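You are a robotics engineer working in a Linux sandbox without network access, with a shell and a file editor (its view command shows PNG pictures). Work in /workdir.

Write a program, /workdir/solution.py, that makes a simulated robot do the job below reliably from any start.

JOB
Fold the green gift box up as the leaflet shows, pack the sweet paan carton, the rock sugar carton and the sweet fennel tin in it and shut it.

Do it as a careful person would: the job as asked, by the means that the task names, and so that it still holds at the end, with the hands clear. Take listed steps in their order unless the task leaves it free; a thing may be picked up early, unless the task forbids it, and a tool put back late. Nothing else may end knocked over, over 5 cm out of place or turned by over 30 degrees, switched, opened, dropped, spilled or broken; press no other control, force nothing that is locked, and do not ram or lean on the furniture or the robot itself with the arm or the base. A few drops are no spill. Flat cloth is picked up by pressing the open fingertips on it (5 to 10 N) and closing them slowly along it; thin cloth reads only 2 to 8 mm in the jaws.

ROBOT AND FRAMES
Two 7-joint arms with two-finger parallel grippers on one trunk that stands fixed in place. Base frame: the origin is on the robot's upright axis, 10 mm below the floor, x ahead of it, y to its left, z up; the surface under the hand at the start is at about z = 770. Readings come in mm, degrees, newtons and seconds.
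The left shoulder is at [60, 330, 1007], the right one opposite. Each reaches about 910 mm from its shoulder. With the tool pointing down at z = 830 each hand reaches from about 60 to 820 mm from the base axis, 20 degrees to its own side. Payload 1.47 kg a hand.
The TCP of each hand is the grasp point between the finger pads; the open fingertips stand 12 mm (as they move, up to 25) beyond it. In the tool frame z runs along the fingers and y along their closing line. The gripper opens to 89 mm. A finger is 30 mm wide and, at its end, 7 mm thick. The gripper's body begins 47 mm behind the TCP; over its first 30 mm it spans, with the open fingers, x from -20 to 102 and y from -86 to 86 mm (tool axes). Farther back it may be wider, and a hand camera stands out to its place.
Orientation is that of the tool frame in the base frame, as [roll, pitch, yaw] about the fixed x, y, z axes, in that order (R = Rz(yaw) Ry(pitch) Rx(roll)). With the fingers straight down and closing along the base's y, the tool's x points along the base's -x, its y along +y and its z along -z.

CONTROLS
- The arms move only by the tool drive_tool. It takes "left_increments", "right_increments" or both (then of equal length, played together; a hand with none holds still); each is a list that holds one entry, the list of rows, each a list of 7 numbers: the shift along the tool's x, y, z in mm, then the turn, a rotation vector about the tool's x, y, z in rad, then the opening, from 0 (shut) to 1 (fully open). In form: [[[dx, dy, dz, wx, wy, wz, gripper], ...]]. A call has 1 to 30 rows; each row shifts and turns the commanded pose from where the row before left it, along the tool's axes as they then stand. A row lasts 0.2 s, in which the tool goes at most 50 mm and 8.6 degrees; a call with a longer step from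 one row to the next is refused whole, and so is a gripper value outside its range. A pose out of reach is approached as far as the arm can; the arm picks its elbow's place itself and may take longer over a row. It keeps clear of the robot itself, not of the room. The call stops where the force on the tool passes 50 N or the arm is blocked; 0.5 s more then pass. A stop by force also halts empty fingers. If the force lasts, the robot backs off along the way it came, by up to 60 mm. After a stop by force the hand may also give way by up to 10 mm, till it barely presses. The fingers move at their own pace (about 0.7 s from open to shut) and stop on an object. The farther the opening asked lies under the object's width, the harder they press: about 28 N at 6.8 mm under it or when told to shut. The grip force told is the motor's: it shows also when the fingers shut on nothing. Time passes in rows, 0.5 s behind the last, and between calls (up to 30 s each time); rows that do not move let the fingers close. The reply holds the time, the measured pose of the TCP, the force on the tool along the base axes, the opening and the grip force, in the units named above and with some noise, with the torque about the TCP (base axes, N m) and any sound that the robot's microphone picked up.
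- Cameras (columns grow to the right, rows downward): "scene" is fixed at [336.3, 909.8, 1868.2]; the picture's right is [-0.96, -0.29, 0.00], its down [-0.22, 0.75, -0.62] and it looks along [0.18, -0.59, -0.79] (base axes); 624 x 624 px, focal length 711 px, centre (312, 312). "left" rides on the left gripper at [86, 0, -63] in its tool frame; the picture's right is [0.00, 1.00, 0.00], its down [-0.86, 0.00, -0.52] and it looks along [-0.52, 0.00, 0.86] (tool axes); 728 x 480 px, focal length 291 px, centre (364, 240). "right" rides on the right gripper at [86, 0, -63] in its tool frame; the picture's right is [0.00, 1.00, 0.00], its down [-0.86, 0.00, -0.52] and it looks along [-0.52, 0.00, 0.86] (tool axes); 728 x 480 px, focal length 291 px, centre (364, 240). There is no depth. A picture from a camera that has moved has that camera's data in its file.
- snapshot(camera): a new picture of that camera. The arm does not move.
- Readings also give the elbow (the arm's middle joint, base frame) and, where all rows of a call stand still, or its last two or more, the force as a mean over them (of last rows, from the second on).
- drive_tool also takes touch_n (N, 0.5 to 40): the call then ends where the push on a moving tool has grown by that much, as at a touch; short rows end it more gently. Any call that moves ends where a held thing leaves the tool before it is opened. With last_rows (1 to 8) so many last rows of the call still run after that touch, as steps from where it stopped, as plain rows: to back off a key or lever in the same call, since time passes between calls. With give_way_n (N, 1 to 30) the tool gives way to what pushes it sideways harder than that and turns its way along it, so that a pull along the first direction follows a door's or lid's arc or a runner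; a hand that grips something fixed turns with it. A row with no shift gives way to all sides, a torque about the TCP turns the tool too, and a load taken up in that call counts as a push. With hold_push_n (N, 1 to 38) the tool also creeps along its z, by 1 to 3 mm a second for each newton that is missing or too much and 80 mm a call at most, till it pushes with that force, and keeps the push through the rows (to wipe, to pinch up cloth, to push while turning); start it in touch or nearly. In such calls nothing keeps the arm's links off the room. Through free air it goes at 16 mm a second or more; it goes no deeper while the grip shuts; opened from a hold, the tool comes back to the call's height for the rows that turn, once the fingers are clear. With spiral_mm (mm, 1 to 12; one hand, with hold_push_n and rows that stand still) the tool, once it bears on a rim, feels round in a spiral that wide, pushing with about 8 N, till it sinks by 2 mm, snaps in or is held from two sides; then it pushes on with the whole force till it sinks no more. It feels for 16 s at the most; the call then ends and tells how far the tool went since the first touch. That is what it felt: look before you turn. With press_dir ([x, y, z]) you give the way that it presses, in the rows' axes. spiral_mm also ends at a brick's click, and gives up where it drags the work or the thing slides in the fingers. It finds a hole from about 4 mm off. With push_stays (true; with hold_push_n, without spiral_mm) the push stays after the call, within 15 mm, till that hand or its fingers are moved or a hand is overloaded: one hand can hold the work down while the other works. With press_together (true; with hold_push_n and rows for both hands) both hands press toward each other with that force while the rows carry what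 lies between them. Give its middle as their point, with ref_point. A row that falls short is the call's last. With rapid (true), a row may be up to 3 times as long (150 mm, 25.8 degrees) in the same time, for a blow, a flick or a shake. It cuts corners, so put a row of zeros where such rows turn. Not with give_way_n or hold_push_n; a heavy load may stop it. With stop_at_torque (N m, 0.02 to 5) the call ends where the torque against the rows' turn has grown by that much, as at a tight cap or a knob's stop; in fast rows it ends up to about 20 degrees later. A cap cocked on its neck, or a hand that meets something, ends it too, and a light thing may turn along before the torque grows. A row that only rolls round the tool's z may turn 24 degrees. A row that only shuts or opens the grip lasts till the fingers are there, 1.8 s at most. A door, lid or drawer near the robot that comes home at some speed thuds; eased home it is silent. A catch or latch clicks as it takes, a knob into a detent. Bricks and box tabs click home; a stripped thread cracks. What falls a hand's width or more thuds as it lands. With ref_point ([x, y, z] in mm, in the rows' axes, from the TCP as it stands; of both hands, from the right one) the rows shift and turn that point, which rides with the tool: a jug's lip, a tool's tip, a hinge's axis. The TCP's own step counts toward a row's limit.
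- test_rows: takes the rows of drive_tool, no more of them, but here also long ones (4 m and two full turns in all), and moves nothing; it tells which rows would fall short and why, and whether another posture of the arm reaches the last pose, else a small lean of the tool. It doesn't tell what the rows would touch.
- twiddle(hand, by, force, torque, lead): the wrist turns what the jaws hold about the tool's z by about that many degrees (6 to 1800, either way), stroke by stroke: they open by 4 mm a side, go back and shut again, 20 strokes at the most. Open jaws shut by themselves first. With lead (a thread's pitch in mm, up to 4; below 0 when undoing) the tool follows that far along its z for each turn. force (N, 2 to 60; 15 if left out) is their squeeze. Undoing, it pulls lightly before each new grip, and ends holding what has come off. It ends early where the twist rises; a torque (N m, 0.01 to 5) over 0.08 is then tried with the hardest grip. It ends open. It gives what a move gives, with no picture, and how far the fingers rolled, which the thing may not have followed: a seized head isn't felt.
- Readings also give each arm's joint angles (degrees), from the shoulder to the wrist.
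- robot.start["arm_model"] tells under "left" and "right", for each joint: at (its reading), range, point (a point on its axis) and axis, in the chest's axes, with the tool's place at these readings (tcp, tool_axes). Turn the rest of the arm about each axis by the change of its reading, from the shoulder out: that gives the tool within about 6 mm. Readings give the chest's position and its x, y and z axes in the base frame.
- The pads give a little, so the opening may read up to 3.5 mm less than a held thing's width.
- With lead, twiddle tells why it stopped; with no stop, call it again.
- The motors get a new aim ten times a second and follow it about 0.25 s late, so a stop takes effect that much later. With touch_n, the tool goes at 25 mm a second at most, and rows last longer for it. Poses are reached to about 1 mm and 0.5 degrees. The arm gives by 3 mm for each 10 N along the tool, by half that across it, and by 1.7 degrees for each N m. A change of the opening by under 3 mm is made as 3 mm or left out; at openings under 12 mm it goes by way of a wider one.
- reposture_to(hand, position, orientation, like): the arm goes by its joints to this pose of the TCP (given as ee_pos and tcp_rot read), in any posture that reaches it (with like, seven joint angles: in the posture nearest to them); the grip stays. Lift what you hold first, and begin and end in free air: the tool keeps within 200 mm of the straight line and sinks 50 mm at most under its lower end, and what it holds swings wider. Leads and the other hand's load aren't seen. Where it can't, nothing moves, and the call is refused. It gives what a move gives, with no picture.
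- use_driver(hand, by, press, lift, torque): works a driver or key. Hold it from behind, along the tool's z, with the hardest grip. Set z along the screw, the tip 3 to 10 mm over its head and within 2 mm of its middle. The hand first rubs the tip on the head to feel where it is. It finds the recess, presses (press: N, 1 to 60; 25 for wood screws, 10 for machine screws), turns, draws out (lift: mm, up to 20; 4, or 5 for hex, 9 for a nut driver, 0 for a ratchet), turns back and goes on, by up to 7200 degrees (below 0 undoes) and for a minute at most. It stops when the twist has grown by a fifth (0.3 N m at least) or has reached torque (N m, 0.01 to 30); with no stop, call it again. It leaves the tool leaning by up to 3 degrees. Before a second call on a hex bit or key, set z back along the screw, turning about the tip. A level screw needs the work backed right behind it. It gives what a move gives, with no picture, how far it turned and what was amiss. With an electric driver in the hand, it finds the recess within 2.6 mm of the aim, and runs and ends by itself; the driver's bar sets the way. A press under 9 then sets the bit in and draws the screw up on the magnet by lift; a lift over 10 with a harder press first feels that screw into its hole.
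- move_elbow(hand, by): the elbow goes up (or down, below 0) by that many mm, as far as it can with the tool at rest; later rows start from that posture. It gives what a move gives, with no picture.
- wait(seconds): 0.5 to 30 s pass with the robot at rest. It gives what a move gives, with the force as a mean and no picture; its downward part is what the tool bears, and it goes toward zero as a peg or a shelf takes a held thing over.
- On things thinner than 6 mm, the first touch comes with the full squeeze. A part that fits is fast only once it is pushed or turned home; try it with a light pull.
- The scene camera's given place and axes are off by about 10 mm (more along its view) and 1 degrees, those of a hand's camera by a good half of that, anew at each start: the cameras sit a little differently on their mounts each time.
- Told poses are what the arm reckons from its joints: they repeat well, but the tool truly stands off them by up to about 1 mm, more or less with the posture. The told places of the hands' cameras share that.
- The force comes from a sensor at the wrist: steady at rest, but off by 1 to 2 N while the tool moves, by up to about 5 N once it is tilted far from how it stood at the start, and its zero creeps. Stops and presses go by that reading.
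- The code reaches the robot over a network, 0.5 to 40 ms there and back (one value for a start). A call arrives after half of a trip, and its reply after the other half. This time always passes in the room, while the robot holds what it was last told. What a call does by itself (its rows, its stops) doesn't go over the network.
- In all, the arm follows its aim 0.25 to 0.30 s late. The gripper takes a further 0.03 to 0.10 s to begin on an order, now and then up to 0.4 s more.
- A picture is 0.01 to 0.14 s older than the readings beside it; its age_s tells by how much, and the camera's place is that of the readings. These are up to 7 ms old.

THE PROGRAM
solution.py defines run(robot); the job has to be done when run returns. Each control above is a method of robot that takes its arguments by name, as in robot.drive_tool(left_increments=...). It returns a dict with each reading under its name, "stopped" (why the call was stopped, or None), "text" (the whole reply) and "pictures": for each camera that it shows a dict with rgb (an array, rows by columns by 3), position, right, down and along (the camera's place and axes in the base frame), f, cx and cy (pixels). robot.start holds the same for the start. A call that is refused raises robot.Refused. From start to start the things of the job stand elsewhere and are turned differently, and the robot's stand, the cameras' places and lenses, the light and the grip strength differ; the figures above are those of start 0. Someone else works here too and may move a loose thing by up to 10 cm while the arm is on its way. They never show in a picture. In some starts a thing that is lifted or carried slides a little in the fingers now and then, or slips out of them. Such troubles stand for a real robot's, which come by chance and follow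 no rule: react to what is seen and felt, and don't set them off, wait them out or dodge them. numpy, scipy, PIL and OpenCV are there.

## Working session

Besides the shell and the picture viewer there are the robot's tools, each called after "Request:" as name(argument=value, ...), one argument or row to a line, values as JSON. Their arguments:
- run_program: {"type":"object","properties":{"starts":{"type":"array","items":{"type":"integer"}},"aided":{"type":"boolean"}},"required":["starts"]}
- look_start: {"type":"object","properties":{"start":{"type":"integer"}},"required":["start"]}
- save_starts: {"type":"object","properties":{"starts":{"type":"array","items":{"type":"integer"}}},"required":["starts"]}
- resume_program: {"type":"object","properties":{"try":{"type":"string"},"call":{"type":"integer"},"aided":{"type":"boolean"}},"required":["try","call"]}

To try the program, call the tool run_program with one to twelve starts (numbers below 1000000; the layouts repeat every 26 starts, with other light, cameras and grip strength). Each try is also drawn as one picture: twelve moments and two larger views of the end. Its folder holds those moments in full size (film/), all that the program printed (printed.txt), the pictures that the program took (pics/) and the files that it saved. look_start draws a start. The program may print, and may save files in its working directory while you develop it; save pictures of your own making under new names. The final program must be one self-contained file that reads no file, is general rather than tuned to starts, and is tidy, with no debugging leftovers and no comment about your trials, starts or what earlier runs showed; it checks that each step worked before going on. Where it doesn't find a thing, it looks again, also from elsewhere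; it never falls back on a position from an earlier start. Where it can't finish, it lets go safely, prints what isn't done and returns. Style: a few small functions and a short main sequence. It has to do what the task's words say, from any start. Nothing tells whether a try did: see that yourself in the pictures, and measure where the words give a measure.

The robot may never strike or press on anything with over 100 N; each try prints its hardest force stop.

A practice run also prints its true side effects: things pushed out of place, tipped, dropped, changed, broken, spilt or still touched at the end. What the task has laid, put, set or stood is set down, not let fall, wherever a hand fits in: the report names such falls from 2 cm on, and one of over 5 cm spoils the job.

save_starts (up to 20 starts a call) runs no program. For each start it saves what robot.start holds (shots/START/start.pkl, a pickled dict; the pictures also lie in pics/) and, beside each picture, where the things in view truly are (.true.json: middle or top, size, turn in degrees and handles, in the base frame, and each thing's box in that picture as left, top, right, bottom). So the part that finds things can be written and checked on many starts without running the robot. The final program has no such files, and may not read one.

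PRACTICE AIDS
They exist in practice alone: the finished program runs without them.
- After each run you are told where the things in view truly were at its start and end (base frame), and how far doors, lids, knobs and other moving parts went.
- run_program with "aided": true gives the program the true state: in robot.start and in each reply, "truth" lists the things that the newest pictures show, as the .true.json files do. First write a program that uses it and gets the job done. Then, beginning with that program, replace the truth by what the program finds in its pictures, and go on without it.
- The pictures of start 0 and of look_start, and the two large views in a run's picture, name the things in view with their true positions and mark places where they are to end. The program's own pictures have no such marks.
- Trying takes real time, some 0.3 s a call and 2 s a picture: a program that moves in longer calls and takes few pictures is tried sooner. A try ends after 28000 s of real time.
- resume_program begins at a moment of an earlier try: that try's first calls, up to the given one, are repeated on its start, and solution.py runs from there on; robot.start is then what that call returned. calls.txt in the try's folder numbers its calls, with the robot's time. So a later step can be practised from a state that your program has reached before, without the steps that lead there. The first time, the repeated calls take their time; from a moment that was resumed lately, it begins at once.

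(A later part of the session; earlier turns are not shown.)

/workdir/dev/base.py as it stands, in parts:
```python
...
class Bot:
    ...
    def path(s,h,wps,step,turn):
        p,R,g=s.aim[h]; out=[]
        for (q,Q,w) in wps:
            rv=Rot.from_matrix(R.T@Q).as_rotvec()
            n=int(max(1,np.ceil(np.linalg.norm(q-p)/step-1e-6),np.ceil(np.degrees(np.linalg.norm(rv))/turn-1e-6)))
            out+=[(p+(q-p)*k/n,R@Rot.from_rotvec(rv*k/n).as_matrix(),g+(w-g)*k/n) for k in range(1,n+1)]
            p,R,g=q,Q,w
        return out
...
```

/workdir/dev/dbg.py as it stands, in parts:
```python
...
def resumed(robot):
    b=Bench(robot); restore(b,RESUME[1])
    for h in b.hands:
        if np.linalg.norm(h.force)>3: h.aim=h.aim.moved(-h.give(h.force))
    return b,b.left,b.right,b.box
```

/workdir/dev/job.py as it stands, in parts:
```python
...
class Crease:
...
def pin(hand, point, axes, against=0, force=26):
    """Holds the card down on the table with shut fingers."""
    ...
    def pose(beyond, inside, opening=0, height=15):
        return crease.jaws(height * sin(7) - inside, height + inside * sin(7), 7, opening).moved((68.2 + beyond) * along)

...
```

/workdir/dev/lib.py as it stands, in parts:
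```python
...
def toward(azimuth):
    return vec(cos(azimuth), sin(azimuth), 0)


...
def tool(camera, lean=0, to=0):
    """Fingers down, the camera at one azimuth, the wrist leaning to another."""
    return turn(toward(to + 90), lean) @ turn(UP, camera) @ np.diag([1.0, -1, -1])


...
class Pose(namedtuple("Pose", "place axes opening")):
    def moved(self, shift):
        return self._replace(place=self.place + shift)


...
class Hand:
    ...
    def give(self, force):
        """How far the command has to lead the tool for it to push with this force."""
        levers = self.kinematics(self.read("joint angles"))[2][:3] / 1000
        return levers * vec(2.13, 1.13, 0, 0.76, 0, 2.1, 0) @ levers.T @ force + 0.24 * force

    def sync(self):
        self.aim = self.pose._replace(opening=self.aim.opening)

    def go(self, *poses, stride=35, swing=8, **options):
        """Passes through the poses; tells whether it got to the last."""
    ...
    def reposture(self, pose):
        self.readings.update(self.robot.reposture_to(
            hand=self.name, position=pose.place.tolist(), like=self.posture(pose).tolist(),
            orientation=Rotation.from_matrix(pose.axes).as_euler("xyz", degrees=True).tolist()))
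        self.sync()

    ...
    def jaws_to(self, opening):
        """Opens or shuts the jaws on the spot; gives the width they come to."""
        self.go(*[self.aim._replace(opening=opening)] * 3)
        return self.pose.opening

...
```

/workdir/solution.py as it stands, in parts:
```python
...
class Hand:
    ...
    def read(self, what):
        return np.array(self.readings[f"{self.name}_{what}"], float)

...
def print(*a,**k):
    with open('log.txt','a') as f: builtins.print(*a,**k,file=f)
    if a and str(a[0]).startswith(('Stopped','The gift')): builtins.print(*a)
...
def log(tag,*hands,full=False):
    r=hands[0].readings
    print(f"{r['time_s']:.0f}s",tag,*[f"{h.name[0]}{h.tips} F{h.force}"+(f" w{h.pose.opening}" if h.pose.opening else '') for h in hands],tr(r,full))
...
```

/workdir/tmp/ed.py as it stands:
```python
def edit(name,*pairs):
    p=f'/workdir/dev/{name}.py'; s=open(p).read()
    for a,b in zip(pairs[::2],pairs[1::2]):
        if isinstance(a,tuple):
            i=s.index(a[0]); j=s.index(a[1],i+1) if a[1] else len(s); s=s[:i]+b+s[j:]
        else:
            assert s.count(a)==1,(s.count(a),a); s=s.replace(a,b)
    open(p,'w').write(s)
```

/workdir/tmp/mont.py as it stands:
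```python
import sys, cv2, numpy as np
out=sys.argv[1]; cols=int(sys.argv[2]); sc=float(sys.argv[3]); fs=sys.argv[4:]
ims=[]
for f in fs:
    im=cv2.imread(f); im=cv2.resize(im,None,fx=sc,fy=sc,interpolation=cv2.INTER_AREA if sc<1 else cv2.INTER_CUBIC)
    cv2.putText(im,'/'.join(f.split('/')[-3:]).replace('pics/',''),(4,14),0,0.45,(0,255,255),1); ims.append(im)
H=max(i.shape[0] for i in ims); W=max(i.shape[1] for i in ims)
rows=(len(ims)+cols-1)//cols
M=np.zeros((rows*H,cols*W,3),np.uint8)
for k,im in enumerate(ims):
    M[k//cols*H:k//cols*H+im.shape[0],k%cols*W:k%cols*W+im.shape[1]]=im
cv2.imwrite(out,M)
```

Request:
run_program(
  starts=[49,36,40],
  aided=true,
)

```text
start 49: the program crashed; ended at 322 s after 152 calls; force stops 0; side effects: giftbox front is still touched; giftbox inner is still touched; picture: runs/050_start49/film.png
truly, at the start (base frame, mm): green gift box middle [618.0, 381.0, 761.0], turned 29.0 degrees; sweet paan carton middle [564.0, 47.0, 778.0], turned -180.0 degrees; green gift box inside top [617.0, 383.0, 762.0], turned 29.0 degrees; rock sugar carton middle [578.0, 129.0, 777.0], turned -180.0 degrees; sweet fennel tin middle [470.0, 119.0, 777.0], turned -180.0 degrees; green gift box left lid wing middle [443.0, 503.0, 761.0], turned to 0.0 degrees (shut 90.0, open 0.0); green gift box left back ear middle [479.0, 415.0, 761.0], turned to 0.0 degrees (shut 90.0, open 0.0); green gift box lid middle [529.0, 546.0, 761.0], turned to 0.0 degrees (shut 90.0, open 0.0); green gift box back wall middle [572.0, 466.0, 761.0], turned to -0.0 degrees (shut 90.0, open 0.0); green gift box lid flap middle [487.0, 622.0, 761.0], turned to 0.0 degrees (shut 90.0, open 0.0); green gift box left side middle [525.0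, 331.0, 761.0], turned to -0.0 degrees (shut 90.0, open 0.0); sweets board middle [528.0, 87.0, 763.0], turned -180.0 degrees; green gift box right lid wing middle [611.0, 594.0, 761.0], turned to 0.0 degrees (shut 90.0, open 0.0); green gift box right back ear middle [665.0, 516.0, 761.0], turned to 0.0 degrees (shut 90.0, open 0.0); green gift box left front ear middle [571.0, 245.0, 761.0], turned to -0.0 degrees (shut 90.0, open 0.0); green gift box right side middle [711.0, 432.0, 761.0], turned to -0.0 degrees (shut 90.0, open 0.0)
truly, at the end (base frame, mm): green gift box middle [463.0, 296.0, 761.0], turned 104.0 degrees; sweet paan carton middle [564.0, 47.0, 778.0], turned -180.0 degrees; green gift box inside top [462.0, 296.0, 763.0], turned 104.0 degrees; rock sugar carton middle [578.0, 129.0, 777.0], turned -180.0 degrees; sweet fennel tin middle [470.0, 119.0, 777.0], turned -180.0 degrees; green gift box inner wall middle [525.0, 312.0, 790.0], turned to 120.9 degrees (shut 90.0, open 0.0); green gift box wall top middle [530.0, 313.0, 812.0], turned to 54.9 degrees (shut 90.0, open 0.0); green gift box front wall middle [533.0, 314.0, 786.0], turned to 90.5 degrees (shut 90.0, open 0.0); green gift box right front ear middle [517.0, 365.0, 787.0], turned to 89.9 degrees (shut 90.0, open 0.0); green gift box left front ear middle [542.0, 261.0, 787.0], turned to 89.9 degrees (shut 90.0, open 0.0); green gift box left side middle [483.0, 216.0, 786.0], turned to 87.8 degrees (shut 90.0, open 0.0); green gift box right side middle [444.0, 377.0, 786.0], turned to 87.7 degrees (shut 90.0, open 0.0); green gift box right back ear middle [384.0, 334.0, 787.0], turned to 89.7 degrees (shut 90.0, open 0.0); green gift box left back ear middle [411.0,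 227.0, 787.0], turned to 92.2 degrees (shut 90.0, open 0.0); green gift box back wall middle [370.0, 274.0, 761.0], turned to -1.1 degrees (shut 90.0, open 0.0); sweets board middle [528.0, 87.0, 763.0], turned -180.0 degrees
truly, parts that move: green gift box left lid wing turns from 90 (shut) to 0 (open) degrees: 0 at the start, 0 to 0.1 on the way, 0.1 at the end; green gift box left back ear turns from 90 (shut) to 0 (open) degrees: 0 at the start, -28.1 to 170.7 on the way, 92.2 at the end; green gift box lid turns from 90 (shut) to 0 (open) degrees: 0 at the start, -0.3 to 0.1 on the way, -0.3 at the end; green gift box back wall turns from 90 (shut) to 0 (open) degrees: -0 at the start, -1.1 to 0.2 on the way, -1.1 at the end; green gift box lid flap turns from 90 (shut) to 0 (open) degrees: 0 at the start, 0 to 0 on the way, 0 at the end; green gift box left side turns from 90 (shut) to 0 (open) degrees: -0 at the start, -0 to 146.9 on the way, 87.8 at the end; green gift box right lid wing turns from 90 (shut) to 0 (open) degrees: 0 at the start, 0 to 0 on the way, 0 at the end; green gift box right back ear turns from 90 (shut) to 0 (open) degrees: 0 at the start, -27.9 to 167.3 on the way, 89.7 at the end
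Traceback (most recent call last):
  File "solution.py", line 1206, in run
    step(bench)
    ~~~~^^^^^^^
  File "solution.py", line 982, in fold_front
    press_tabs_home(bench.box, *bench.hands)
    ~~~~~~~~~~~~~~~^^^^^^^^^^^^^^^^^^^^^^^^^
  File "solution.py", line 965, in press_tabs_home
    right.press(-force * (UP + crease.out / 7))
                               ^^^^^^
NameError: name 'crease' is not defined. Did you mean: 'Crease'?

start 36: the program ran to its end; ended at 193 s after 105 calls; force stops 0; side effects: none; picture: runs/050_start36/film.png
truly, at the start (base frame, mm): green gift box middle [585.0, 132.0, 756.0], turned 4.0 degrees; sweet paan carton middle [601.0, -133.0, 773.0], turned -53.0 degrees; green gift box inside top [585.0, 133.0, 757.0], turned 4.0 degrees; rock sugar carton middle [526.0, -170.0, 772.0], turned -53.0 degrees; sweet fennel tin middle [599.0, -250.0, 772.0], turned -53.0 degrees; green gift box left back ear middle [472.0, 219.0, 756.0], turned to 0.0 degrees (shut 90.0, open 0.0); green gift box left side middle [479.0, 124.0, 756.0], turned to -0.0 degrees (shut 90.0, open 0.0); green gift box left lid wing middle [475.0, 314.0, 756.0], turned to 0.0 degrees (shut 90.0, open 0.0); green gift box back wall middle [577.0, 228.0, 756.0], turned to -0.0 degrees (shut 90.0, open 0.0); sweets board middle [590.0, -185.0, 758.0], turned -53.0 degrees; green gift box lid middle [570.0, 318.0, 756.0], turned to 0.0 degrees (shut 90.0, open 0.0); green gift box left front ear middle [487.0, 26.0, 756.0], turned to -0.0 degrees (shut 90.0, open 0.0); green gift box front wall middle [592.0, 36.0, 756.0], turned to -0.0 degrees (shut 90.0, open 0.0); green gift box inner wall middle [597.0, -19.0, 756.0],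 turned to 0.0 degrees (shut 90.0, open 0.0); green gift box right back ear middle [683.0, 235.0, 756.0], turned to 0.0 degrees (shut 90.0, open 0.0); green gift box wall top middle [594.0, 8.0, 756.0], turned to -0.0 degrees (shut 90.0, open 0.0)
truly, at the end (base frame, mm): green gift box middle [521.0, 148.0, 756.0], turned 90.0 degrees; sweet paan carton middle [601.0, -133.0, 773.0], turned -53.0 degrees; green gift box inside top [519.0, 148.0, 757.0], turned 90.0 degrees; rock sugar carton middle [526.0, -170.0, 772.0], turned -53.0 degrees; sweet fennel tin middle [599.0, -250.0, 772.0], turned -53.0 degrees; green gift box right side middle [521.0, 232.0, 780.0], turned to 83.9 degrees (shut 90.0, open 0.0); green gift box right back ear middle [453.0, 205.0, 783.0], turned to 90.0 degrees (shut 90.0, open 0.0); green gift box right front ear middle [588.0, 203.0, 783.0], turned to 93.6 degrees (shut 90.0, open 0.0); green gift box back wall middle [425.0, 149.0, 756.0], turned to -0.1 degrees (shut 90.0, open 0.0); green gift box front wall middle [617.0, 148.0, 756.0], turned to 0.1 degrees (shut 90.0, open 0.0); green gift box left side middle [520.0, 42.0, 756.0], turned to 0.1 degrees (shut 90.0, open 0.0); green gift box left back ear middle [425.0, 43.0, 756.0], turned to 0.0 degrees (shut 90.0, open 0.0); green gift box wall top middle [645.0, 147.0, 756.0], turned to 0.0 degrees (shut 90.0, open 0.0); green gift box inner wall middle [673.0, 147.0, 756.0], turned to 0.0 degrees (shut 90.0, open 0.0); green gift box left front ear middle [618.0, 42.0, 756.0], turned to 0.1 degrees (shut 90.0, open 0.0); sweets board middle [590.0, -185.0, 758.0], turned -53.0 degrees
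truly, parts that move: green gift box left back ear turns from 90 (shut) to 0 (open) degrees: 0 at the start, 0 to 0 on the way, 0 at the end; green gift box left side turns from 90 (shut) to 0 (open) degrees: -0 at the start, -0 to 0.1 on the way, 0.1 at the end; green gift box left lid wing turns from 90 (shut) to 0 (open) degrees: 0 at the start, 0 to 0 on the way, 0 at the end; green gift box back wall turns from 90 (shut) to 0 (open) degrees: -0 at the start, -0.8 to -0 on the way, -0.1 at the end; green gift box lid turns from 90 (shut) to 0 (open) degrees: 0 at the start, -0.5 to 0 on the way, -0.5 at the end; green gift box left front ear turns from 90 (shut) to 0 (open) degrees: -0 at the start, -0 to 0.1 on the way, 0.1 at the end; green gift box front wall turns from 90 (shut) to 0 (open) degrees: -0 at the start, -0 to 0.1 on the way, 0.1 at the end; green gift box inner wall turns from 90 (shut) to 0 (open) degrees: 0 at the start, 0 to 0 on the way, 0 at the end
Stopped: the card can't be held down. Not done: fold second side, fold front, fold back, fold wings and flap, set upright, pack, shut

start 40: the program crashed; ended at 272 s after 135 calls; force stops 0; side effects: giftbox front is still touched; giftbox roll is still touched; giftbox inner is still touched; picture: runs/050_start40/film.png
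truly, at the start (base frame, mm): green gift box middle [669.0, 254.0, 769.0], turned 50.0 degrees; sweet paan carton middle [572.0, -111.0, 786.0], turned 62.0 degrees; green gift box inside top [668.0, 255.0, 771.0], turned 50.0 degrees; rock sugar carton middle [638.0, -163.0, 786.0], turned 62.0 degrees; sweet fennel tin middle [680.0, -63.0, 786.0], turned 62.0 degrees; green gift box left lid wing middle [462.0, 304.0, 769.0], turned to 0.0 degrees (shut 90.0, open 0.0); green gift box left back ear middle [528.0, 235.0, 769.0], turned to 0.0 degrees (shut 90.0, open 0.0); sweets board middle [624.0, -99.0, 772.0], turned 62.0 degrees; green gift box lid middle [526.0, 375.0, 769.0], turned to 0.0 degrees (shut 90.0, open 0.0); green gift box left side middle [601.0, 173.0, 769.0], turned to -0.0 degrees (shut 90.0, open 0.0); green gift box back wall middle [596.0, 316.0, 769.0], turned to -0.0 degrees (shut 90.0, open 0.0); green gift box lid flap middle [461.0, 431.0, 769.0], turned to 0.0 degrees (shut 90.0, open 0.0); green gift box left front ear middle [675.0, 110.0, 769.0], turned to -0.0 degrees (shut 90.0, open 0.0); green gift box right lid wing middle [586.0, 450.0, 769.0], turned to 0.0 degrees (shut 90.0, open 0.0); green gift box right back ear middle [665.0, 397.0, 769.0], turned to 0.0 degrees (shut 90.0, open 0.0)
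truly, at the end (base frame, mm): green gift box middle [487.0, 162.0, 770.0], turned 125.0 degrees; sweet paan carton middle [572.0, -111.0, 786.0], turned 62.0 degrees; green gift box inside top [485.0, 161.0, 771.0], turned 125.0 degrees; sweet fennel tin middle [680.0, -63.0, 786.0], turned 62.0 degrees; green gift box inner wall middle [540.0, 199.0, 798.0], turned to 120.8 degrees (shut 90.0, open 0.0); green gift box wall top middle [543.0, 201.0, 820.0], turned to 55.5 degrees (shut 90.0, open 0.0); green gift box front wall middle [546.0, 203.0, 794.0], turned to 90.5 degrees (shut 90.0, open 0.0); green gift box right front ear middle [513.0, 245.0, 795.0], turned to 89.9 degrees (shut 90.0, open 0.0); green gift box left front ear middle [573.0, 157.0, 795.0], turned to 89.9 degrees (shut 90.0, open 0.0); green gift box left side middle [534.0, 94.0, 794.0], turned to 87.8 degrees (shut 90.0, open 0.0); green gift box right side middle [440.0, 230.0, 794.0], turned to 87.8 degrees (shut 90.0, open 0.0); green gift box right back ear middle [400.0, 169.0, 795.0], turned to 90.9 degrees (shut 90.0, open 0.0); green gift box left back ear middle [463.0, 78.0, 795.0], turned to 91.0 degrees (shut 90.0, open 0.0); green gift box back wall middle [408.0, 107.0, 770.0], turned to -0.1 degrees (shut 90.0, open 0.0); green gift box lid middle [333.0, 55.0, 769.0], turned to -0.4 degrees (shut 90.0, open 0.0); sweets board middle [624.0, -99.0, 772.0], turned 62.0 degrees
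truly, parts that move: green gift box left lid wing turns from 90 (shut) to 0 (open) degrees: 0 at the start, 0 to 0.1 on the way, 0.1 at the end; green gift box left back ear turns from 90 (shut) to 0 (open) degrees: 0 at the start, -35.4 to 169 on the way, 91 at the end; green gift box lid turns from 90 (shut) to 0 (open) degrees: 0 at the start, -0.4 to 0 on the way, -0.4 at the end; green gift box left side turns from 90 (shut) to 0 (open) degrees: -0 at the start, -0 to 148.6 on the way, 87.8 at the end; green gift box back wall turns from 90 (shut) to 0 (open) degrees: -0 at the start, -0.3 to 0.2 on the way, -0.1 at the end; green gift box lid flap turns from 90 (shut) to 0 (open) degrees: 0 at the start, 0 to 0 on the way, -0 at the end; green gift box left front ear turns from 90 (shut) to 0 (open) degrees: -0 at the start, -35.4 to 166.1 on the way, 89.9 at the end; green gift box right lid wing turns from 90 (shut) to 0 (open) degrees: 0 at the start, 0 to 0 on the way, 0 at the end
Traceback (most recent call last):
  File "solution.py", line 1206, in run
    step(bench)
    ~~~~^^^^^^^
  File "solution.py", line 982, in fold_front
    press_tabs_home(bench.box, *bench.hands)
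    ~~~~~~~~~~~~~~~^^^^^^^^^^^^^^^^^^^^^^^^^
  File "solution.py", line 965, in press_tabs_home
    right.press(-force * (UP + crease.out / 7))
                               ^^^^^^
NameError: name 'crease' is not defined. Did you mean: 'Crease'?
```

```bash
cd /workdir && cat > tmp/lint.py <<'E'
import dis,builtins,sys,types
sys.path.insert(0,'/workdir'); import solution
def walk(c):
    for i in dis.get_instructions(c):
        if i.opname=='LOAD_GLOBAL' and not hasattr(solution,i.argval) and not hasattr(builtins,i.argval): print('UNDEFINED',i.argval,'in',c.co_name)
    for k in c.co_consts:
        if isinstance(k,types.CodeType): walk(k)
walk(compile(open('/workdir/solution.py').read(),'s','exec'))
E
sed -i "s#os.system('python3 -c \"import solution\"')#os.system('python3 tmp/lint.py')#" mk
cat > lg <<'E'
#!/bin/bash
# ./lg RUN START [from-step] [lines]
f=$(find /workdir/runs/$(printf %03d $1)_start$2 -name log.txt); if [ -n "$3" ]; then grep -A${4:-400} -m1 "$3" $f; else cat $f; fi | sed 's/  */ /g; s/\[ /[/g; s/ \]/]/g; s/SEE gift box/SEE/' | cut -c1-${W:-190}
E
chmod +x lg
sed -i 's#right.press(-force \* (UP + crease.out / 7))#right.press(-force * (UP + toward(box.yaw - 90) / 7))#' dev/job.py; ./mk; ./lg 50 36 fold_second; ./lg 50 49 fold_first
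```

```text
== fold_second_side 160.8
spot [169.8 524. 144. -270.] [1. -214.2 -0.7 -35.4]
spot [242.7 508. 168. -75.] [-51. -39.2 -2.9 -75.6]
169s grip l[564.9 229.6 778.1] F[-0.4 0. 0.] w2.9 Rside:85 [507, 169, 756] y46 t0
172s slid l[523.9 227.7 779.3] F[-0.2 -0.1 0.1] w2.9 Bwall:-1 [523, 144, 757] y90 t0
178s SEE 0.98 [0, 0] [522.8 144.1 754.3] 89.6 err[-0.2 1.1] -0.4 b0 l0 rs84 | Rside:84 [523, 143, 756] y90 t0
Stopped: the card can't be held down. Not done: fold second side, fold front, fold back, fold wings and flap, set upright, pack, shut
== fold_first_side 37.9
spot [282.5 440. 400. 28.3] [-13.2 -198.9 -0.4 -1.4]
45s pin l[604.6 408.3 763.3] F[-2.1 0.6 13.7] 
60s SEE 0.99 [0, 0] [448.1 400.6 760.6] 24.7 err[0.1 0.6] -0.3 b-1 l1 | [448, 400, 761] y25 t0
68s pin r[406.7 380.8 765.7] F[-7.6 -2.5 25.8] 
75s edge l[572.1 458.2 760.9] F[9.8 3.4 1.7] 
78s pried l[560.6 453.8 789.8] F[10.8 5.3 4.6] Rside:38
90s over l[497.6 424.4 781.2] F[1.7 2. 12.8] RBear:-28 RFear:-28 Rside:147
101s ear l[501.6 473.5 774.9] F[1.9 0.1 0.6] w12.3 RBear:167 RFear:-12 Rside:84
114s ear l[537.2 395.7 775.5] F[1.9 1.1 1.4] w12.3 RBear:90 RFear:170 Rside:88 [449, 400, 761] y25 t0
126s SEE 0.94 [0, 0] [448.9 399.3 760.6] 24.3 err[-0.1 0.3] -0.7 b-2 l3 rs82 | RFear:92 [449, 399, 761] y25 t0
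== fold_second_side 125.8
spot [6775.6 460. 328. -270.] [77.5 -147. 1.8 4.8]
spot [500.3 404. 332. -90.] [2.9 -12.4 -0.8 0.8]
134s grip l[524. 433.9 782.8] F[0.1 0.4 -0.1] w2.8 Rside:85 [447, 398, 761] y24 t0
140s slid l[472.9 358.5 782.5] F[0.2 0.4 0.4] w2.8 [401, 403, 761] y-33 t0
148s SEE 0.95 [0, 0] [401.4 403.3 760.6] -33.1 err[-0.6 0.3] -0.1 b-1 l2 rs86 | Rside:84 [402, 403, 761] y-33 t0
156s grip l[469.6 357.4 783.6] F[-0.2 0.5 0.4] w2.8 Rside:85 [400, 404, 761] y-33 t0
162s slid l[402.7 248.4 784.4] F[0. 0.1 0.7] w2.8 [404, 331, 762] y-90 t0
169s SEE 0.97 [0, 0] [403.8 332.5 760.6] -90.5 err[-0.2 0.5] -0.5 b-1 l1 rs86 | Rside:84 [404, 332, 761] y-90 t0
176s pin r[403.4 306.5 762.2] F[0.9 -8.4 25.6] 
183s edge l[404.4 468.6 760.6] F[-1. 13.1 4.2] 
186s pried l[404.7 456.2 790.3] F[1.6 9.6 3.] Lside:40
198s over l[404.6 387.7 780.7] F[-0.1 4.8 12.3] LBear:-28 LFear:-28 Lside:147
211s ear l[361. 413.1 775.5] F[0.7 0.6 -0.2] w12.0 LBear:-12 LFear:167 Lside:83 [403, 333, 761] y-91 t0
224s ear l[446.1 411.3 775.5] F[0.2 1.8 0.5] w12.0 LBear:170 LFear:90 Lside:88 [403, 334, 761] y-91 t0
233s SEE 0.95 [0, 0] [400.7 334.8 760.6] -91.0 err[-1.3 1.8] -0.0 b-1 l3 rs85 ls83 | LBear:92 Lside:82 [402, 333, 761] y-91 t0
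== fold_front 233.3
spot [899.4 464. 296. 105.] [21.5 -184. -0.6 -0.9]
240s grip l[401.9 418.4 783.2] F[0.7 -0.2 0.4] w2.8 Lside:85 [401, 334, 761] y-91 t0
246s slid l[547. 490. 783.4] F[0. 0.2 0.3] w2.8 [464, 477, 761] y-173 t0
255s SEE 0.96 [0, 0] [463.9 479.1 760.6] -173.2 err[-0.1 2.1] -0.2 b-2 l2 rs85 ls86 | 
264s grip l[546.8 488.2 783.] F[0.1 -0.1 0.] w2.8 [463, 478, 761] y-174 t0
270s slid l[485.5 215.2 782.8] F[-0.3 0.2 0.2] w2.8 Bwall:-1 [463, 296, 761] y105 t0
277s SEE 0.94 [0, 0] [464.5 297. 760.6] -255.6 err[0.5 1.] -0.6 b-1 l2 rs85 ls86 | Lside:84 [464, 296, 761] y105 t0
284s pin r[441.8 290.5 764.9] F[-4.5 -0.9 23.4] Bwall:0 RFear:91
292s edge l[636.1 350.7 761.] F[10.6 1.5 0.8] 
295s pried l[622. 347.5 793.4] F[10.5 3.6 5.7] [463, 296, 761] y105 t0 in:27 top:17
299s lifted l[611.8 345.4 795.9] F[4.8 2.1 2.1] Fwall:1 in:39 top:18
301s L l[596.3 341.9 802.2] F[4.4 -1.5 1.4] Fwall:2 in:62
305s up l[503.3 319.4 828.2] F[2.1 0.1 1.9] Fwall:86 in:68 top:16
310s rolled l[520.4 332.1 796.7] F[-1.9 0.3 8.4] w33.9 r[441.6 290.6 764.9] F[-4.4 -0.6 23.5] Fwall:90 Lside:85 RFear:90 in:118 top:18
313s deep l[521.4 331.6 778.3] F[-0.8 -1.2 3.2] w30.0 Lside:87 Rside:87 [464, 296, 761] y105 t0 in:119 top:37
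316s shut l[525.8 332.8 775.5] F[5. 1.7 0.] w9.2 Fwall:91 Lside:88 Rside:88 in:122 top:58
```

```bash
cd /workdir && tail -22 runs/050_start36/calls.txt | tr '\n' ';'; cd tmp; python3 - <<'E'
from ed import edit
edit('lib','''                return True
        return False

    def ease_off''','''                return True
            if _ > 1: log('press', self); print(self.read('joint angles'), self.give(force))  #D
        return False

    def ease_off''')
E
cd ..; ./mk 50:36 fold_second_side; python3 tmp/mont.py tmp/m.jpg 3 0.8 $(ls runs/050_start36/film/*.png | tail -3)
```

```text
84 160.8 s snapshot;85 163.7 s drive_tool;86 167.2 s drive_tool;87 168.8 s drive_tool;88 171.7 s drive_tool;89 173.3 s drive_tool;90 174.2 s drive_tool;91 176.2 s drive_tool;92 178.1 s drive_tool;93 178.1 s snapshot;94 178.2 s snapshot;95 181.3 s drive_tool;96 182.1 s drive_tool;97 183.0 s drive_tool;98 183.8 s drive_tool;99 184.5 s drive_tool;100 185.3 s drive_tool;101 186.0 s drive_tool;102 187.8 s drive_tool;103 190.5 s drive_tool;104 191.9 s drive_tool;105 192.6 s drive_tool;runs/050_start36 call 84
```

View /workdir/tmp/m.jpg

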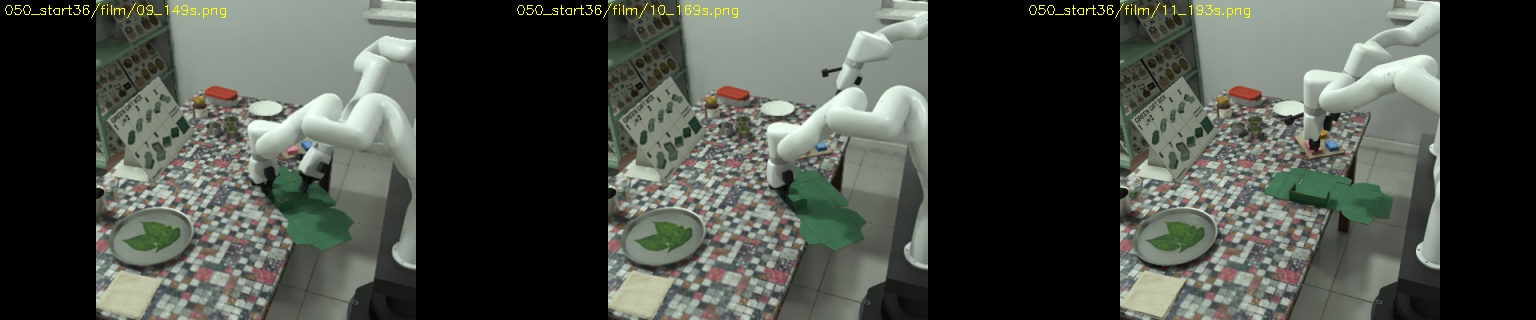

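```bash
cd /workdir && cat > dev/exp.py <<'E'

def run(robot):
    b,left,right,box=resumed(robot)
    box.state.update(x=522.8,y=144.1,yaw=89.6); log('s',left,right)
    try: pin(left, box.centre - 25 * toward(-90.4), tool(0, 11, 100), toward(-90.4))
    except Trouble: log('t',left)
E
./mk 50:36 fold_second_side exp
```

```text
runs/050_start36 call 84
```

Request:
resume_program(
  try="050_start36",
  call=92,
  aided=true,
)

```text
start 36: the program ran to its end; ended at 184 s after 4 calls; force stops 0; side effects: giftbox is still touched; picture: runs/051_start36/film.png
truly, at the start (base frame, mm): green gift box middle [585.0, 132.0, 756.0], turned 4.0 degrees; sweet paan carton middle [601.0, -133.0, 773.0], turned -53.0 degrees; green gift box inside top [585.0, 133.0, 757.0], turned 4.0 degrees; rock sugar carton middle [526.0, -170.0, 772.0], turned -53.0 degrees; sweet fennel tin middle [599.0, -250.0, 772.0], turned -53.0 degrees; green gift box left back ear middle [472.0, 219.0, 756.0], turned to 0.0 degrees (shut 90.0, open 0.0); green gift box left side middle [479.0, 124.0, 756.0], turned to -0.0 degrees (shut 90.0, open 0.0); green gift box left lid wing middle [475.0, 314.0, 756.0], turned to 0.0 degrees (shut 90.0, open 0.0); green gift box back wall middle [577.0, 228.0, 756.0], turned to -0.0 degrees (shut 90.0, open 0.0); sweets board middle [590.0, -185.0, 758.0], turned -53.0 degrees; green gift box lid middle [570.0, 318.0, 756.0], turned to 0.0 degrees (shut 90.0, open 0.0); green gift box left front ear middle [487.0, 26.0, 756.0], turned to -0.0 degrees (shut 90.0, open 0.0); green gift box front wall middle [592.0, 36.0, 756.0], turned to -0.0 degrees (shut 90.0, open 0.0); green gift box inner wall middle [597.0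, -19.0, 756.0], turned to 0.0 degrees (shut 90.0, open 0.0); green gift box right back ear middle [683.0, 235.0, 756.0], turned to 0.0 degrees (shut 90.0, open 0.0); green gift box wall top middle [594.0, 8.0, 756.0], turned to -0.0 degrees (shut 90.0, open 0.0)
truly, at the end (base frame, mm): green gift box middle [523.0, 143.0, 756.0], turned 90.0 degrees; sweet paan carton middle [601.0, -133.0, 773.0], turned -53.0 degrees; green gift box inside top [521.0, 143.0, 757.0], turned 90.0 degrees; rock sugar carton middle [526.0, -170.0, 772.0], turned -53.0 degrees; sweet fennel tin middle [599.0, -250.0, 772.0], turned -53.0 degrees; green gift box right side middle [523.0, 227.0, 780.0], turned to 84.0 degrees (shut 90.0, open 0.0); green gift box right back ear middle [455.0, 200.0, 783.0], turned to 90.0 degrees (shut 90.0, open 0.0); green gift box right front ear middle [590.0, 198.0, 783.0], turned to 93.6 degrees (shut 90.0, open 0.0); green gift box back wall middle [427.0, 144.0, 756.0], turned to -0.0 degrees (shut 90.0, open 0.0); green gift box front wall middle [619.0, 143.0, 756.0], turned to 0.1 degrees (shut 90.0, open 0.0); green gift box wall top middle [647.0, 143.0, 756.0], turned to 0.0 degrees (shut 90.0, open 0.0); green gift box left side middle [523.0, 37.0, 756.0], turned to 0.1 degrees (shut 90.0, open 0.0); green gift box inner wall middle [675.0, 143.0, 756.0], turned to 0.0 degrees (shut 90.0, open 0.0); green gift box left back ear middle [427.0, 38.0, 756.0], turned to 0.0 degrees (shut 90.0, open 0.0); green gift box left front ear middle [620.0, 37.0, 756.0], turned to 0.1 degrees (shut 90.0, open 0.0); green gift box lid middle [336.0, 144.0, 756.0], turned to -0.3 degrees (shut 90.0, open 0.0)
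truly, parts that move: green gift box left back ear turns from 90 (shut) to 0 (open) degrees: 0 at the start, 0 to 0 on the way, 0 at the end; green gift box left side turns from 90 (shut) to 0 (open) degrees: -0 at the start, -0 to 0.1 on the way, 0.1 at the end; green gift box left lid wing turns from 90 (shut) to 0 (open) degrees: 0 at the start, 0 to 0 on the way, 0 at the end; green gift box back wall turns from 90 (shut) to 0 (open) degrees: -0 at the start, -0.8 to -0 on the way, -0 at the end; green gift box lid turns from 90 (shut) to 0 (open) degrees: 0 at the start, -0.3 to 0 on the way, -0.3 at the end; green gift box left front ear turns from 90 (shut) to 0 (open) degrees: -0 at the start, -0 to 0.1 on the way, 0.1 at the end; green gift box front wall turns from 90 (shut) to 0 (open) degrees: -0 at the start, -0 to 0.1 on the way, 0.1 at the end; green gift box inner wall turns from 90 (shut) to 0 (open) degrees: 0 at the start, 0 to 0 on the way, 0 at the end
```

```bash
cd /workdir && ./lg 51 36
```

```text
178s s l[505.2 329.2 965.7] F[-0.5 -0.3 0.] r[504.5 -50.8 964.7] F[0.4 0.3 -0.5] Bwall:-1 RBear:90 RFear:94 Rside:84 [523, 143, 756] y90 t0
184s pin l[522.2 170. 757.4] F[-1.5 5.9 25.8] Bwall:0
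```

```bash
cd /workdir/tmp; python3 - <<'E'
from ed import edit
edit('lib',('''        for _ in range(tries):
            self.go(self.aim._replace(place=self.pose.place + self.give''','''            if _ > 1'''),'''        goal = self.aim._replace(place=self.pose.place + self.give(force))
        for _ in range(tries):
            self.go(goal, stride=4)
            missing = 1 + self.force @ force / (force @ force)
            if missing < 0.25:
                return True
            goal = self.aim.moved(min(missing, 1) * self.give(force))
''','tries=6','tries=7',
'''            self.reposture(pose)
            self.jaws_to(0)
''','''            self.reposture(pose)
            self.jaws_to(0)
        if max(np.linalg.norm(self.pose.place - self.aim.place), np.linalg.norm(self.force)) > 1.5: print('DRIFT', self.name, self.pose.place - self.aim.place, self.force)  #D
        self.sync()
''')
E
cd ..; ./mk
```

```text
(no output)
```

Request:
run_program(
  starts=[49,36,40],
  aided=true,
)

```text
start 49: the program ran to its end; ended at 648 s after 326 calls; force stops 0; side effects: none; picture: runs/052_start49/film.png
truly, at the start (base frame, mm): green gift box middle [618.0, 381.0, 761.0], turned 29.0 degrees; sweet paan carton middle [564.0, 47.0, 778.0], turned -180.0 degrees; green gift box inside top [617.0, 383.0, 762.0], turned 29.0 degrees; rock sugar carton middle [578.0, 129.0, 777.0], turned -180.0 degrees; sweet fennel tin middle [470.0, 119.0, 777.0], turned -180.0 degrees; green gift box left lid wing middle [443.0, 503.0, 761.0], turned to 0.0 degrees (shut 90.0, open 0.0); green gift box left back ear middle [479.0, 415.0, 761.0], turned to 0.0 degrees (shut 90.0, open 0.0); green gift box lid middle [529.0, 546.0, 761.0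], turned to 0.0 degrees (shut 90.0, open 0.0); green gift box back wall middle [572.0, 466.0, 761.0], turned to -0.0 degrees (shut 90.0, open 0.0); green gift box lid flap middle [487.0, 622.0, 761.0], turned to 0.0 degrees (shut 90.0, open 0.0); green gift box left side middle [525.0, 331.0, 761.0], turned to -0.0 degrees (shut 90.0, open 0.0); sweets board middle [528.0, 87.0, 763.0], turned -180.0 degrees; green gift box right lid wing middle [611.0, 594.0, 761.0], turned to 0.0 degrees (shut 90.0, open 0.0); green gift box right back ear middle [665.0, 516.0, 761.0], turned to 0.0 degrees (shut 90.0, open 0.0); green gift box left front ear middle [571.0, 245.0, 761.0], turned to -0.0 degrees (shut 90.0, open 0.0); green gift box right side middle [711.0, 432.0, 761.0], turned to -0.0 degrees (shut 90.0, open 0.0)
truly, at the end (base frame, mm): green gift box inside top [471.0, 273.0, 762.0], turned 0.0 degrees; green gift box wall top middle [470.0, 202.0, 810.0], turned to 88.4 degrees (shut 90.0, open 0.0); green gift box front wall middle [470.0, 199.0, 786.0], turned to 89.4 degrees (shut 90.0, open 0.0); green gift box inner wall middle [470.0, 206.0, 786.0], turned to 90.8 degrees (shut 90.0, open 0.0); sweets board middle [528.0, 87.0, 763.0], turned -180.0 degrees; green gift box lid flap middle [470.0, 211.0, 783.0], turned to 84.8 degrees (shut 90.0, open 0.0); green gift box right front ear middle [522.0, 202.0, 786.0], turned to 89.6 degrees (shut 90.0, open 0.0); green gift box back wall middle [471.0, 343.0, 786.0], turned to 87.9 degrees (shut 90.0, open 0.0); green gift box right back ear middle [525.0, 339.0, 786.0], turned to 89.4 degrees (shut 90.0, open 0.0); green gift box lid middle [471.0, 278.0, 807.0], turned to 94.9 degrees (shut 90.0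, open 0.0); green gift box left lid wing middle [394.0, 276.0, 788.0], turned to 90.4 degrees (shut 90.0, open 0.0); green gift box left side middle [389.0, 271.0, 786.0], turned to 89.7 degrees (shut 90.0, open 0.0); green gift box right lid wing middle [548.0, 275.0, 788.0], turned to 88.2 degrees (shut 90.0, open 0.0); green gift box right side middle [552.0, 270.0, 786.0], turned to 89.7 degrees (shut 90.0, open 0.0); fresh betel leaf middle [754.0, 714.0, 764.0], its own corners [[732.0, 657.0, 764.0], [789.0, 665.0, 764.0], [755.0, 779.0, 764.0], [752.0, 779.0, 764.0]], 100% lying open; steel cup of fennel seeds middle [842.0, 12.0, 779.0], turned -88.0 degrees
truly, parts that move: green gift box left lid wing turns from 90 (shut) to 0 (open) degrees: 0 at the start, 0 to 163.2 on the way, 90.4 at the end; green gift box left back ear turns from 90 (shut) to 0 (open) degrees: 0 at the start, -27.9 to 171 on the way, 89.6 at the end; green gift box lid turns from 90 (shut) to 0 (open) degrees: 0 at the start, -0.6 to 94.9 on the way, 94.9 at the end; green gift box back wall turns from 90 (shut) to 0 (open) degrees: -0 at the start, -1.1 to 90.5 on the way, 87.9 at the end; green gift box lid flap turns from 90 (shut) to 0 (open) degrees: 0 at the start, 0 to 105.2 on the way, 84.8 at the end; green gift box left side turns from 90 (shut) to 0 (open) degrees: -0 at the start, -0 to 146.8 on the way, 89.7 at the end; green gift box right lid wing turns from 90 (shut) to 0 (open) degrees: 0 at the start, 0 to 159.5 on the way, 88.2 at the end; green gift box right back ear turns from 90 (shut) to 0 (open) degrees: 0 at the start, -27.9 to 166.9 on the way, 89.4 at the end
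The gift box is folded, packed and shut.

start 36: the program ran to its end; ended at 608 s after 325 calls; force stops 0; side effects: none; picture: runs/052_start36/film.png
truly, at the start (base frame, mm): green gift box middle [585.0, 132.0, 756.0], turned 4.0 degrees; sweet paan carton middle [601.0, -133.0, 773.0], turned -53.0 degrees; green gift box inside top [585.0, 133.0, 757.0], turned 4.0 degrees; rock sugar carton middle [526.0, -170.0, 772.0], turned -53.0 degrees; sweet fennel tin middle [599.0, -250.0, 772.0], turned -53.0 degrees; green gift box left back ear middle [472.0, 219.0, 756.0], turned to 0.0 degrees (shut 90.0, open 0.0); green gift box left side middle [479.0, 124.0, 756.0], turned to -0.0 degrees (shut 90.0, open 0.0); green gift box left lid wing middle [475.0, 314.0, 756.0], turned to 0.0 degrees (shut 90.0, open 0.0); green gift box back wall middle [577.0, 228.0, 756.0], turned to -0.0 degrees (shut 90.0, open 0.0); sweets board middle [590.0, -185.0, 758.0], turned -53.0 degrees; green gift box lid middle [570.0, 318.0, 756.0], turned to 0.0 degrees (shut 90.0, open 0.0); green gift box left front ear middle [487.0, 26.0, 756.0], turned to -0.0 degrees (shut 90.0, open 0.0); green gift box front wall middle [592.0, 36.0, 756.0], turned to -0.0 degrees (shut 90.0, open 0.0); green gift box inner wall middle [597.0, -19.0, 756.0], turned to 0.0 degrees (shut 90.0, open 0.0); green gift box right back ear middle [683.0, 235.0, 756.0], turned to 0.0 degrees (shut 90.0, open 0.0); green gift box wall top middle [594.0, 8.0, 756.0], turned to -0.0 degrees (shut 90.0, open 0.0)
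truly, at the end (base frame, mm): green gift box middle [540.0, 99.0, 756.0], turned 10.0 degrees; green gift box inside top [540.0, 101.0, 757.0], turned 10.0 degrees; green gift box wall top middle [551.0, 31.0, 805.0], turned to 88.5 degrees (shut 90.0, open 0.0); green gift box front wall middle [552.0, 28.0, 781.0], turned to 89.4 degrees (shut 90.0, open 0.0); green gift box back wall middle [528.0, 171.0, 781.0], turned to 87.6 degrees (shut 90.0, open 0.0); green gift box inner wall middle [551.0, 35.0, 781.0], turned to 90.7 degrees (shut 90.0, open 0.0); green gift box lid flap middle [550.0, 40.0, 778.0], turned to 84.4 degrees (shut 90.0, open 0.0); green gift box right front ear middle [603.0, 40.0, 781.0], turned to 89.6 degrees (shut 90.0, open 0.0); sweets board middle [590.0, -185.0, 758.0], turned -53.0 degrees; green gift box lid middle [539.0, 106.0, 802.0], turned to 95.2 degrees (shut 90.0, open 0.0); green gift box left side middle [459.0, 85.0, 781.0], turned to 89.7 degrees (shut 90.0, open 0.0); green gift box left lid wing middle [463.0, 91.0, 783.0], turned to 89.7 degrees (shut 90.0, open 0.0); green gift box right lid wing middle [616.0, 117.0, 783.0], turned to 88.0 degrees (shut 90.0, open 0.0); green gift box right side middle [620.0, 113.0, 781.0], turned to 89.7 degrees (shut 90.0, open 0.0); steel cup of fennel seeds middle [889.0, -169.0, 774.0], turned -91.0 degrees; fresh betel leaf middle [839.0, 536.0, 759.0], its own corners [[814.0, 480.0, 759.0], [872.0, 486.0, 759.0], [843.0, 602.0, 759.0], [840.0, 601.0, 759.0]], 100% lying open
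truly, parts that move: green gift box left back ear turns from 90 (shut) to 0 (open) degrees: 0 at the start, -45.8 to 169.9 on the way, 89.4 at the end; green gift box left side turns from 90 (shut) to 0 (open) degrees: -0 at the start, -0 to 151.2 on the way, 89.7 at the end; green gift box left lid wing turns from 90 (shut) to 0 (open) degrees: 0 at the start, 0 to 162.8 on the way, 89.7 at the end; green gift box back wall turns from 90 (shut) to 0 (open) degrees: -0 at the start, -0.7 to 90.5 on the way, 87.6 at the end; green gift box lid turns from 90 (shut) to 0 (open) degrees: 0 at the start, -0.7 to 95.2 on the way, 95.2 at the end; green gift box left front ear turns from 90 (shut) to 0 (open) degrees: -0 at the start, -45.9 to 171 on the way, 89.6 at the end; green gift box front wall turns from 90 (shut) to 0 (open) degrees: -0 at the start, -0 to 90.6 on the way, 89.4 at the end; green gift box inner wall turns from 90 (shut) to 0 (open) degrees: 0 at the start, 0 to 122.2 on the way, 90.7 at the end
The gift box is folded, packed and shut.

start 40: the program ran to its end; ended at 544 s after 286 calls; force stops 0; side effects: none; picture: runs/052_start40/film.png
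truly, at the start (base frame, mm): green gift box middle [669.0, 254.0, 769.0], turned 50.0 degrees; sweet paan carton middle [572.0, -111.0, 786.0], turned 62.0 degrees; green gift box inside top [668.0, 255.0, 771.0], turned 50.0 degrees; rock sugar carton middle [638.0, -163.0, 786.0], turned 62.0 degrees; sweet fennel tin middle [680.0, -63.0, 786.0], turned 62.0 degrees; green gift box left lid wing middle [462.0, 304.0, 769.0], turned to 0.0 degrees (shut 90.0, open 0.0); green gift box left back ear middle [528.0, 235.0, 769.0], turned to 0.0 degrees (shut 90.0, open 0.0); sweets board middle [624.0, -99.0, 772.0], turned 62.0 degrees; green gift box lid middle [526.0, 375.0, 769.0], turned to 0.0 degrees (shut 90.0, open 0.0); green gift box left side middle [601.0, 173.0, 769.0], turned to -0.0 degrees (shut 90.0, open 0.0); green gift box back wall middle [596.0, 316.0, 769.0], turned to -0.0 degrees (shut 90.0, open 0.0); green gift box lid flap middle [461.0, 431.0, 769.0], turned to 0.0 degrees (shut 90.0, open 0.0); green gift box left front ear middle [675.0, 110.0, 769.0], turned to -0.0 degrees (shut 90.0, open 0.0); green gift box right lid wing middle [586.0, 450.0, 769.0], turned to 0.0 degrees (shut 90.0, open 0.0); green gift box right back ear middle [665.0, 397.0, 769.0], turned to 0.0 degrees (shut 90.0, open 0.0)
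truly, at the end (base frame, mm): green gift box middle [495.0, 137.0, 769.0], turned 10.0 degrees; sweet paan carton middle [456.0, 131.0, 781.0], turned 100.0 degrees; green gift box inside top [494.0, 139.0, 771.0], turned 10.0 degrees; rock sugar carton middle [521.0, 170.0, 781.0], turned -170.0 degrees; sweet fennel tin middle [666.0, -74.0, 802.0], turned 97.0 degrees; green gift box lid flap middle [458.0, 349.0, 904.0], turned to 47.3 degrees (shut 90.0, open 0.0); green gift box right lid wing middle [544.0, 300.0, 858.0], turned to 90.5 degrees (shut 90.0, open 0.0); green gift box lid middle [467.0, 296.0, 842.0], turned to -0.2 degrees (shut 90.0, open 0.0); green gift box left lid wing middle [393.0, 274.0, 858.0], turned to 89.7 degrees (shut 90.0, open 0.0); green gift box back wall middle [479.0, 226.0, 785.0], turned to 39.0 degrees (shut 90.0, open 0.0); sweets board middle [624.0, -99.0, 772.0], turned 62.0 degrees; green gift box right back ear middle [536.0, 213.0, 794.0], turned to 91.8 degrees (shut 90.0, open 0.0); green gift box left back ear middle [430.0, 195.0, 794.0], turned to 89.5 degrees (shut 90.0, open 0.0); green gift box right side middle [575.0, 151.0, 794.0], turned to 89.7 degrees (shut 90.0, open 0.0); green gift box left side middle [414.0, 123.0, 794.0], turned to 89.7 degrees (shut 90.0, open 0.0); green gift box wall top middle [506.0, 70.0, 819.0], turned to 88.9 degrees (shut 90.0, open 0.0)
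truly, parts that move: green gift box left lid wing turns from 90 (shut) to 0 (open) degrees: 0 at the start, 0 to 161.1 on the way, 89.7 at the end; green gift box left back ear turns from 90 (shut) to 0 (open) degrees: 0 at the start, -40.1 to 168.8 on the way, 89.5 at the end; green gift box lid turns from 90 (shut) to 0 (open) degrees: 0 at the start, -0.4 to 4.1 on the way, -0.2 at the end; green gift box left side turns from 90 (shut) to 0 (open) degrees: -0 at the start, -0 to 149.8 on the way, 89.7 at the end; green gift box back wall turns from 90 (shut) to 0 (open) degrees: -0 at the start, -0.7 to 88.2 on the way, 39 at the end; green gift box lid flap turns from 90 (shut) to 0 (open) degrees: 0 at the start, 0 to 91.4 on the way, 47.3 at the end; green gift box left front ear turns from 90 (shut) to 0 (open) degrees: -0 at the start, -40.2 to 170 on the way, 89.6 at the end; green gift box right lid wing turns from 90 (shut) to 0 (open) degrees: 0 at the start, 0 to 162.8 on the way, 90.5 at the end
Stopped: the sweet fennel tin isn't to be seen. Not done: pack, shut
```

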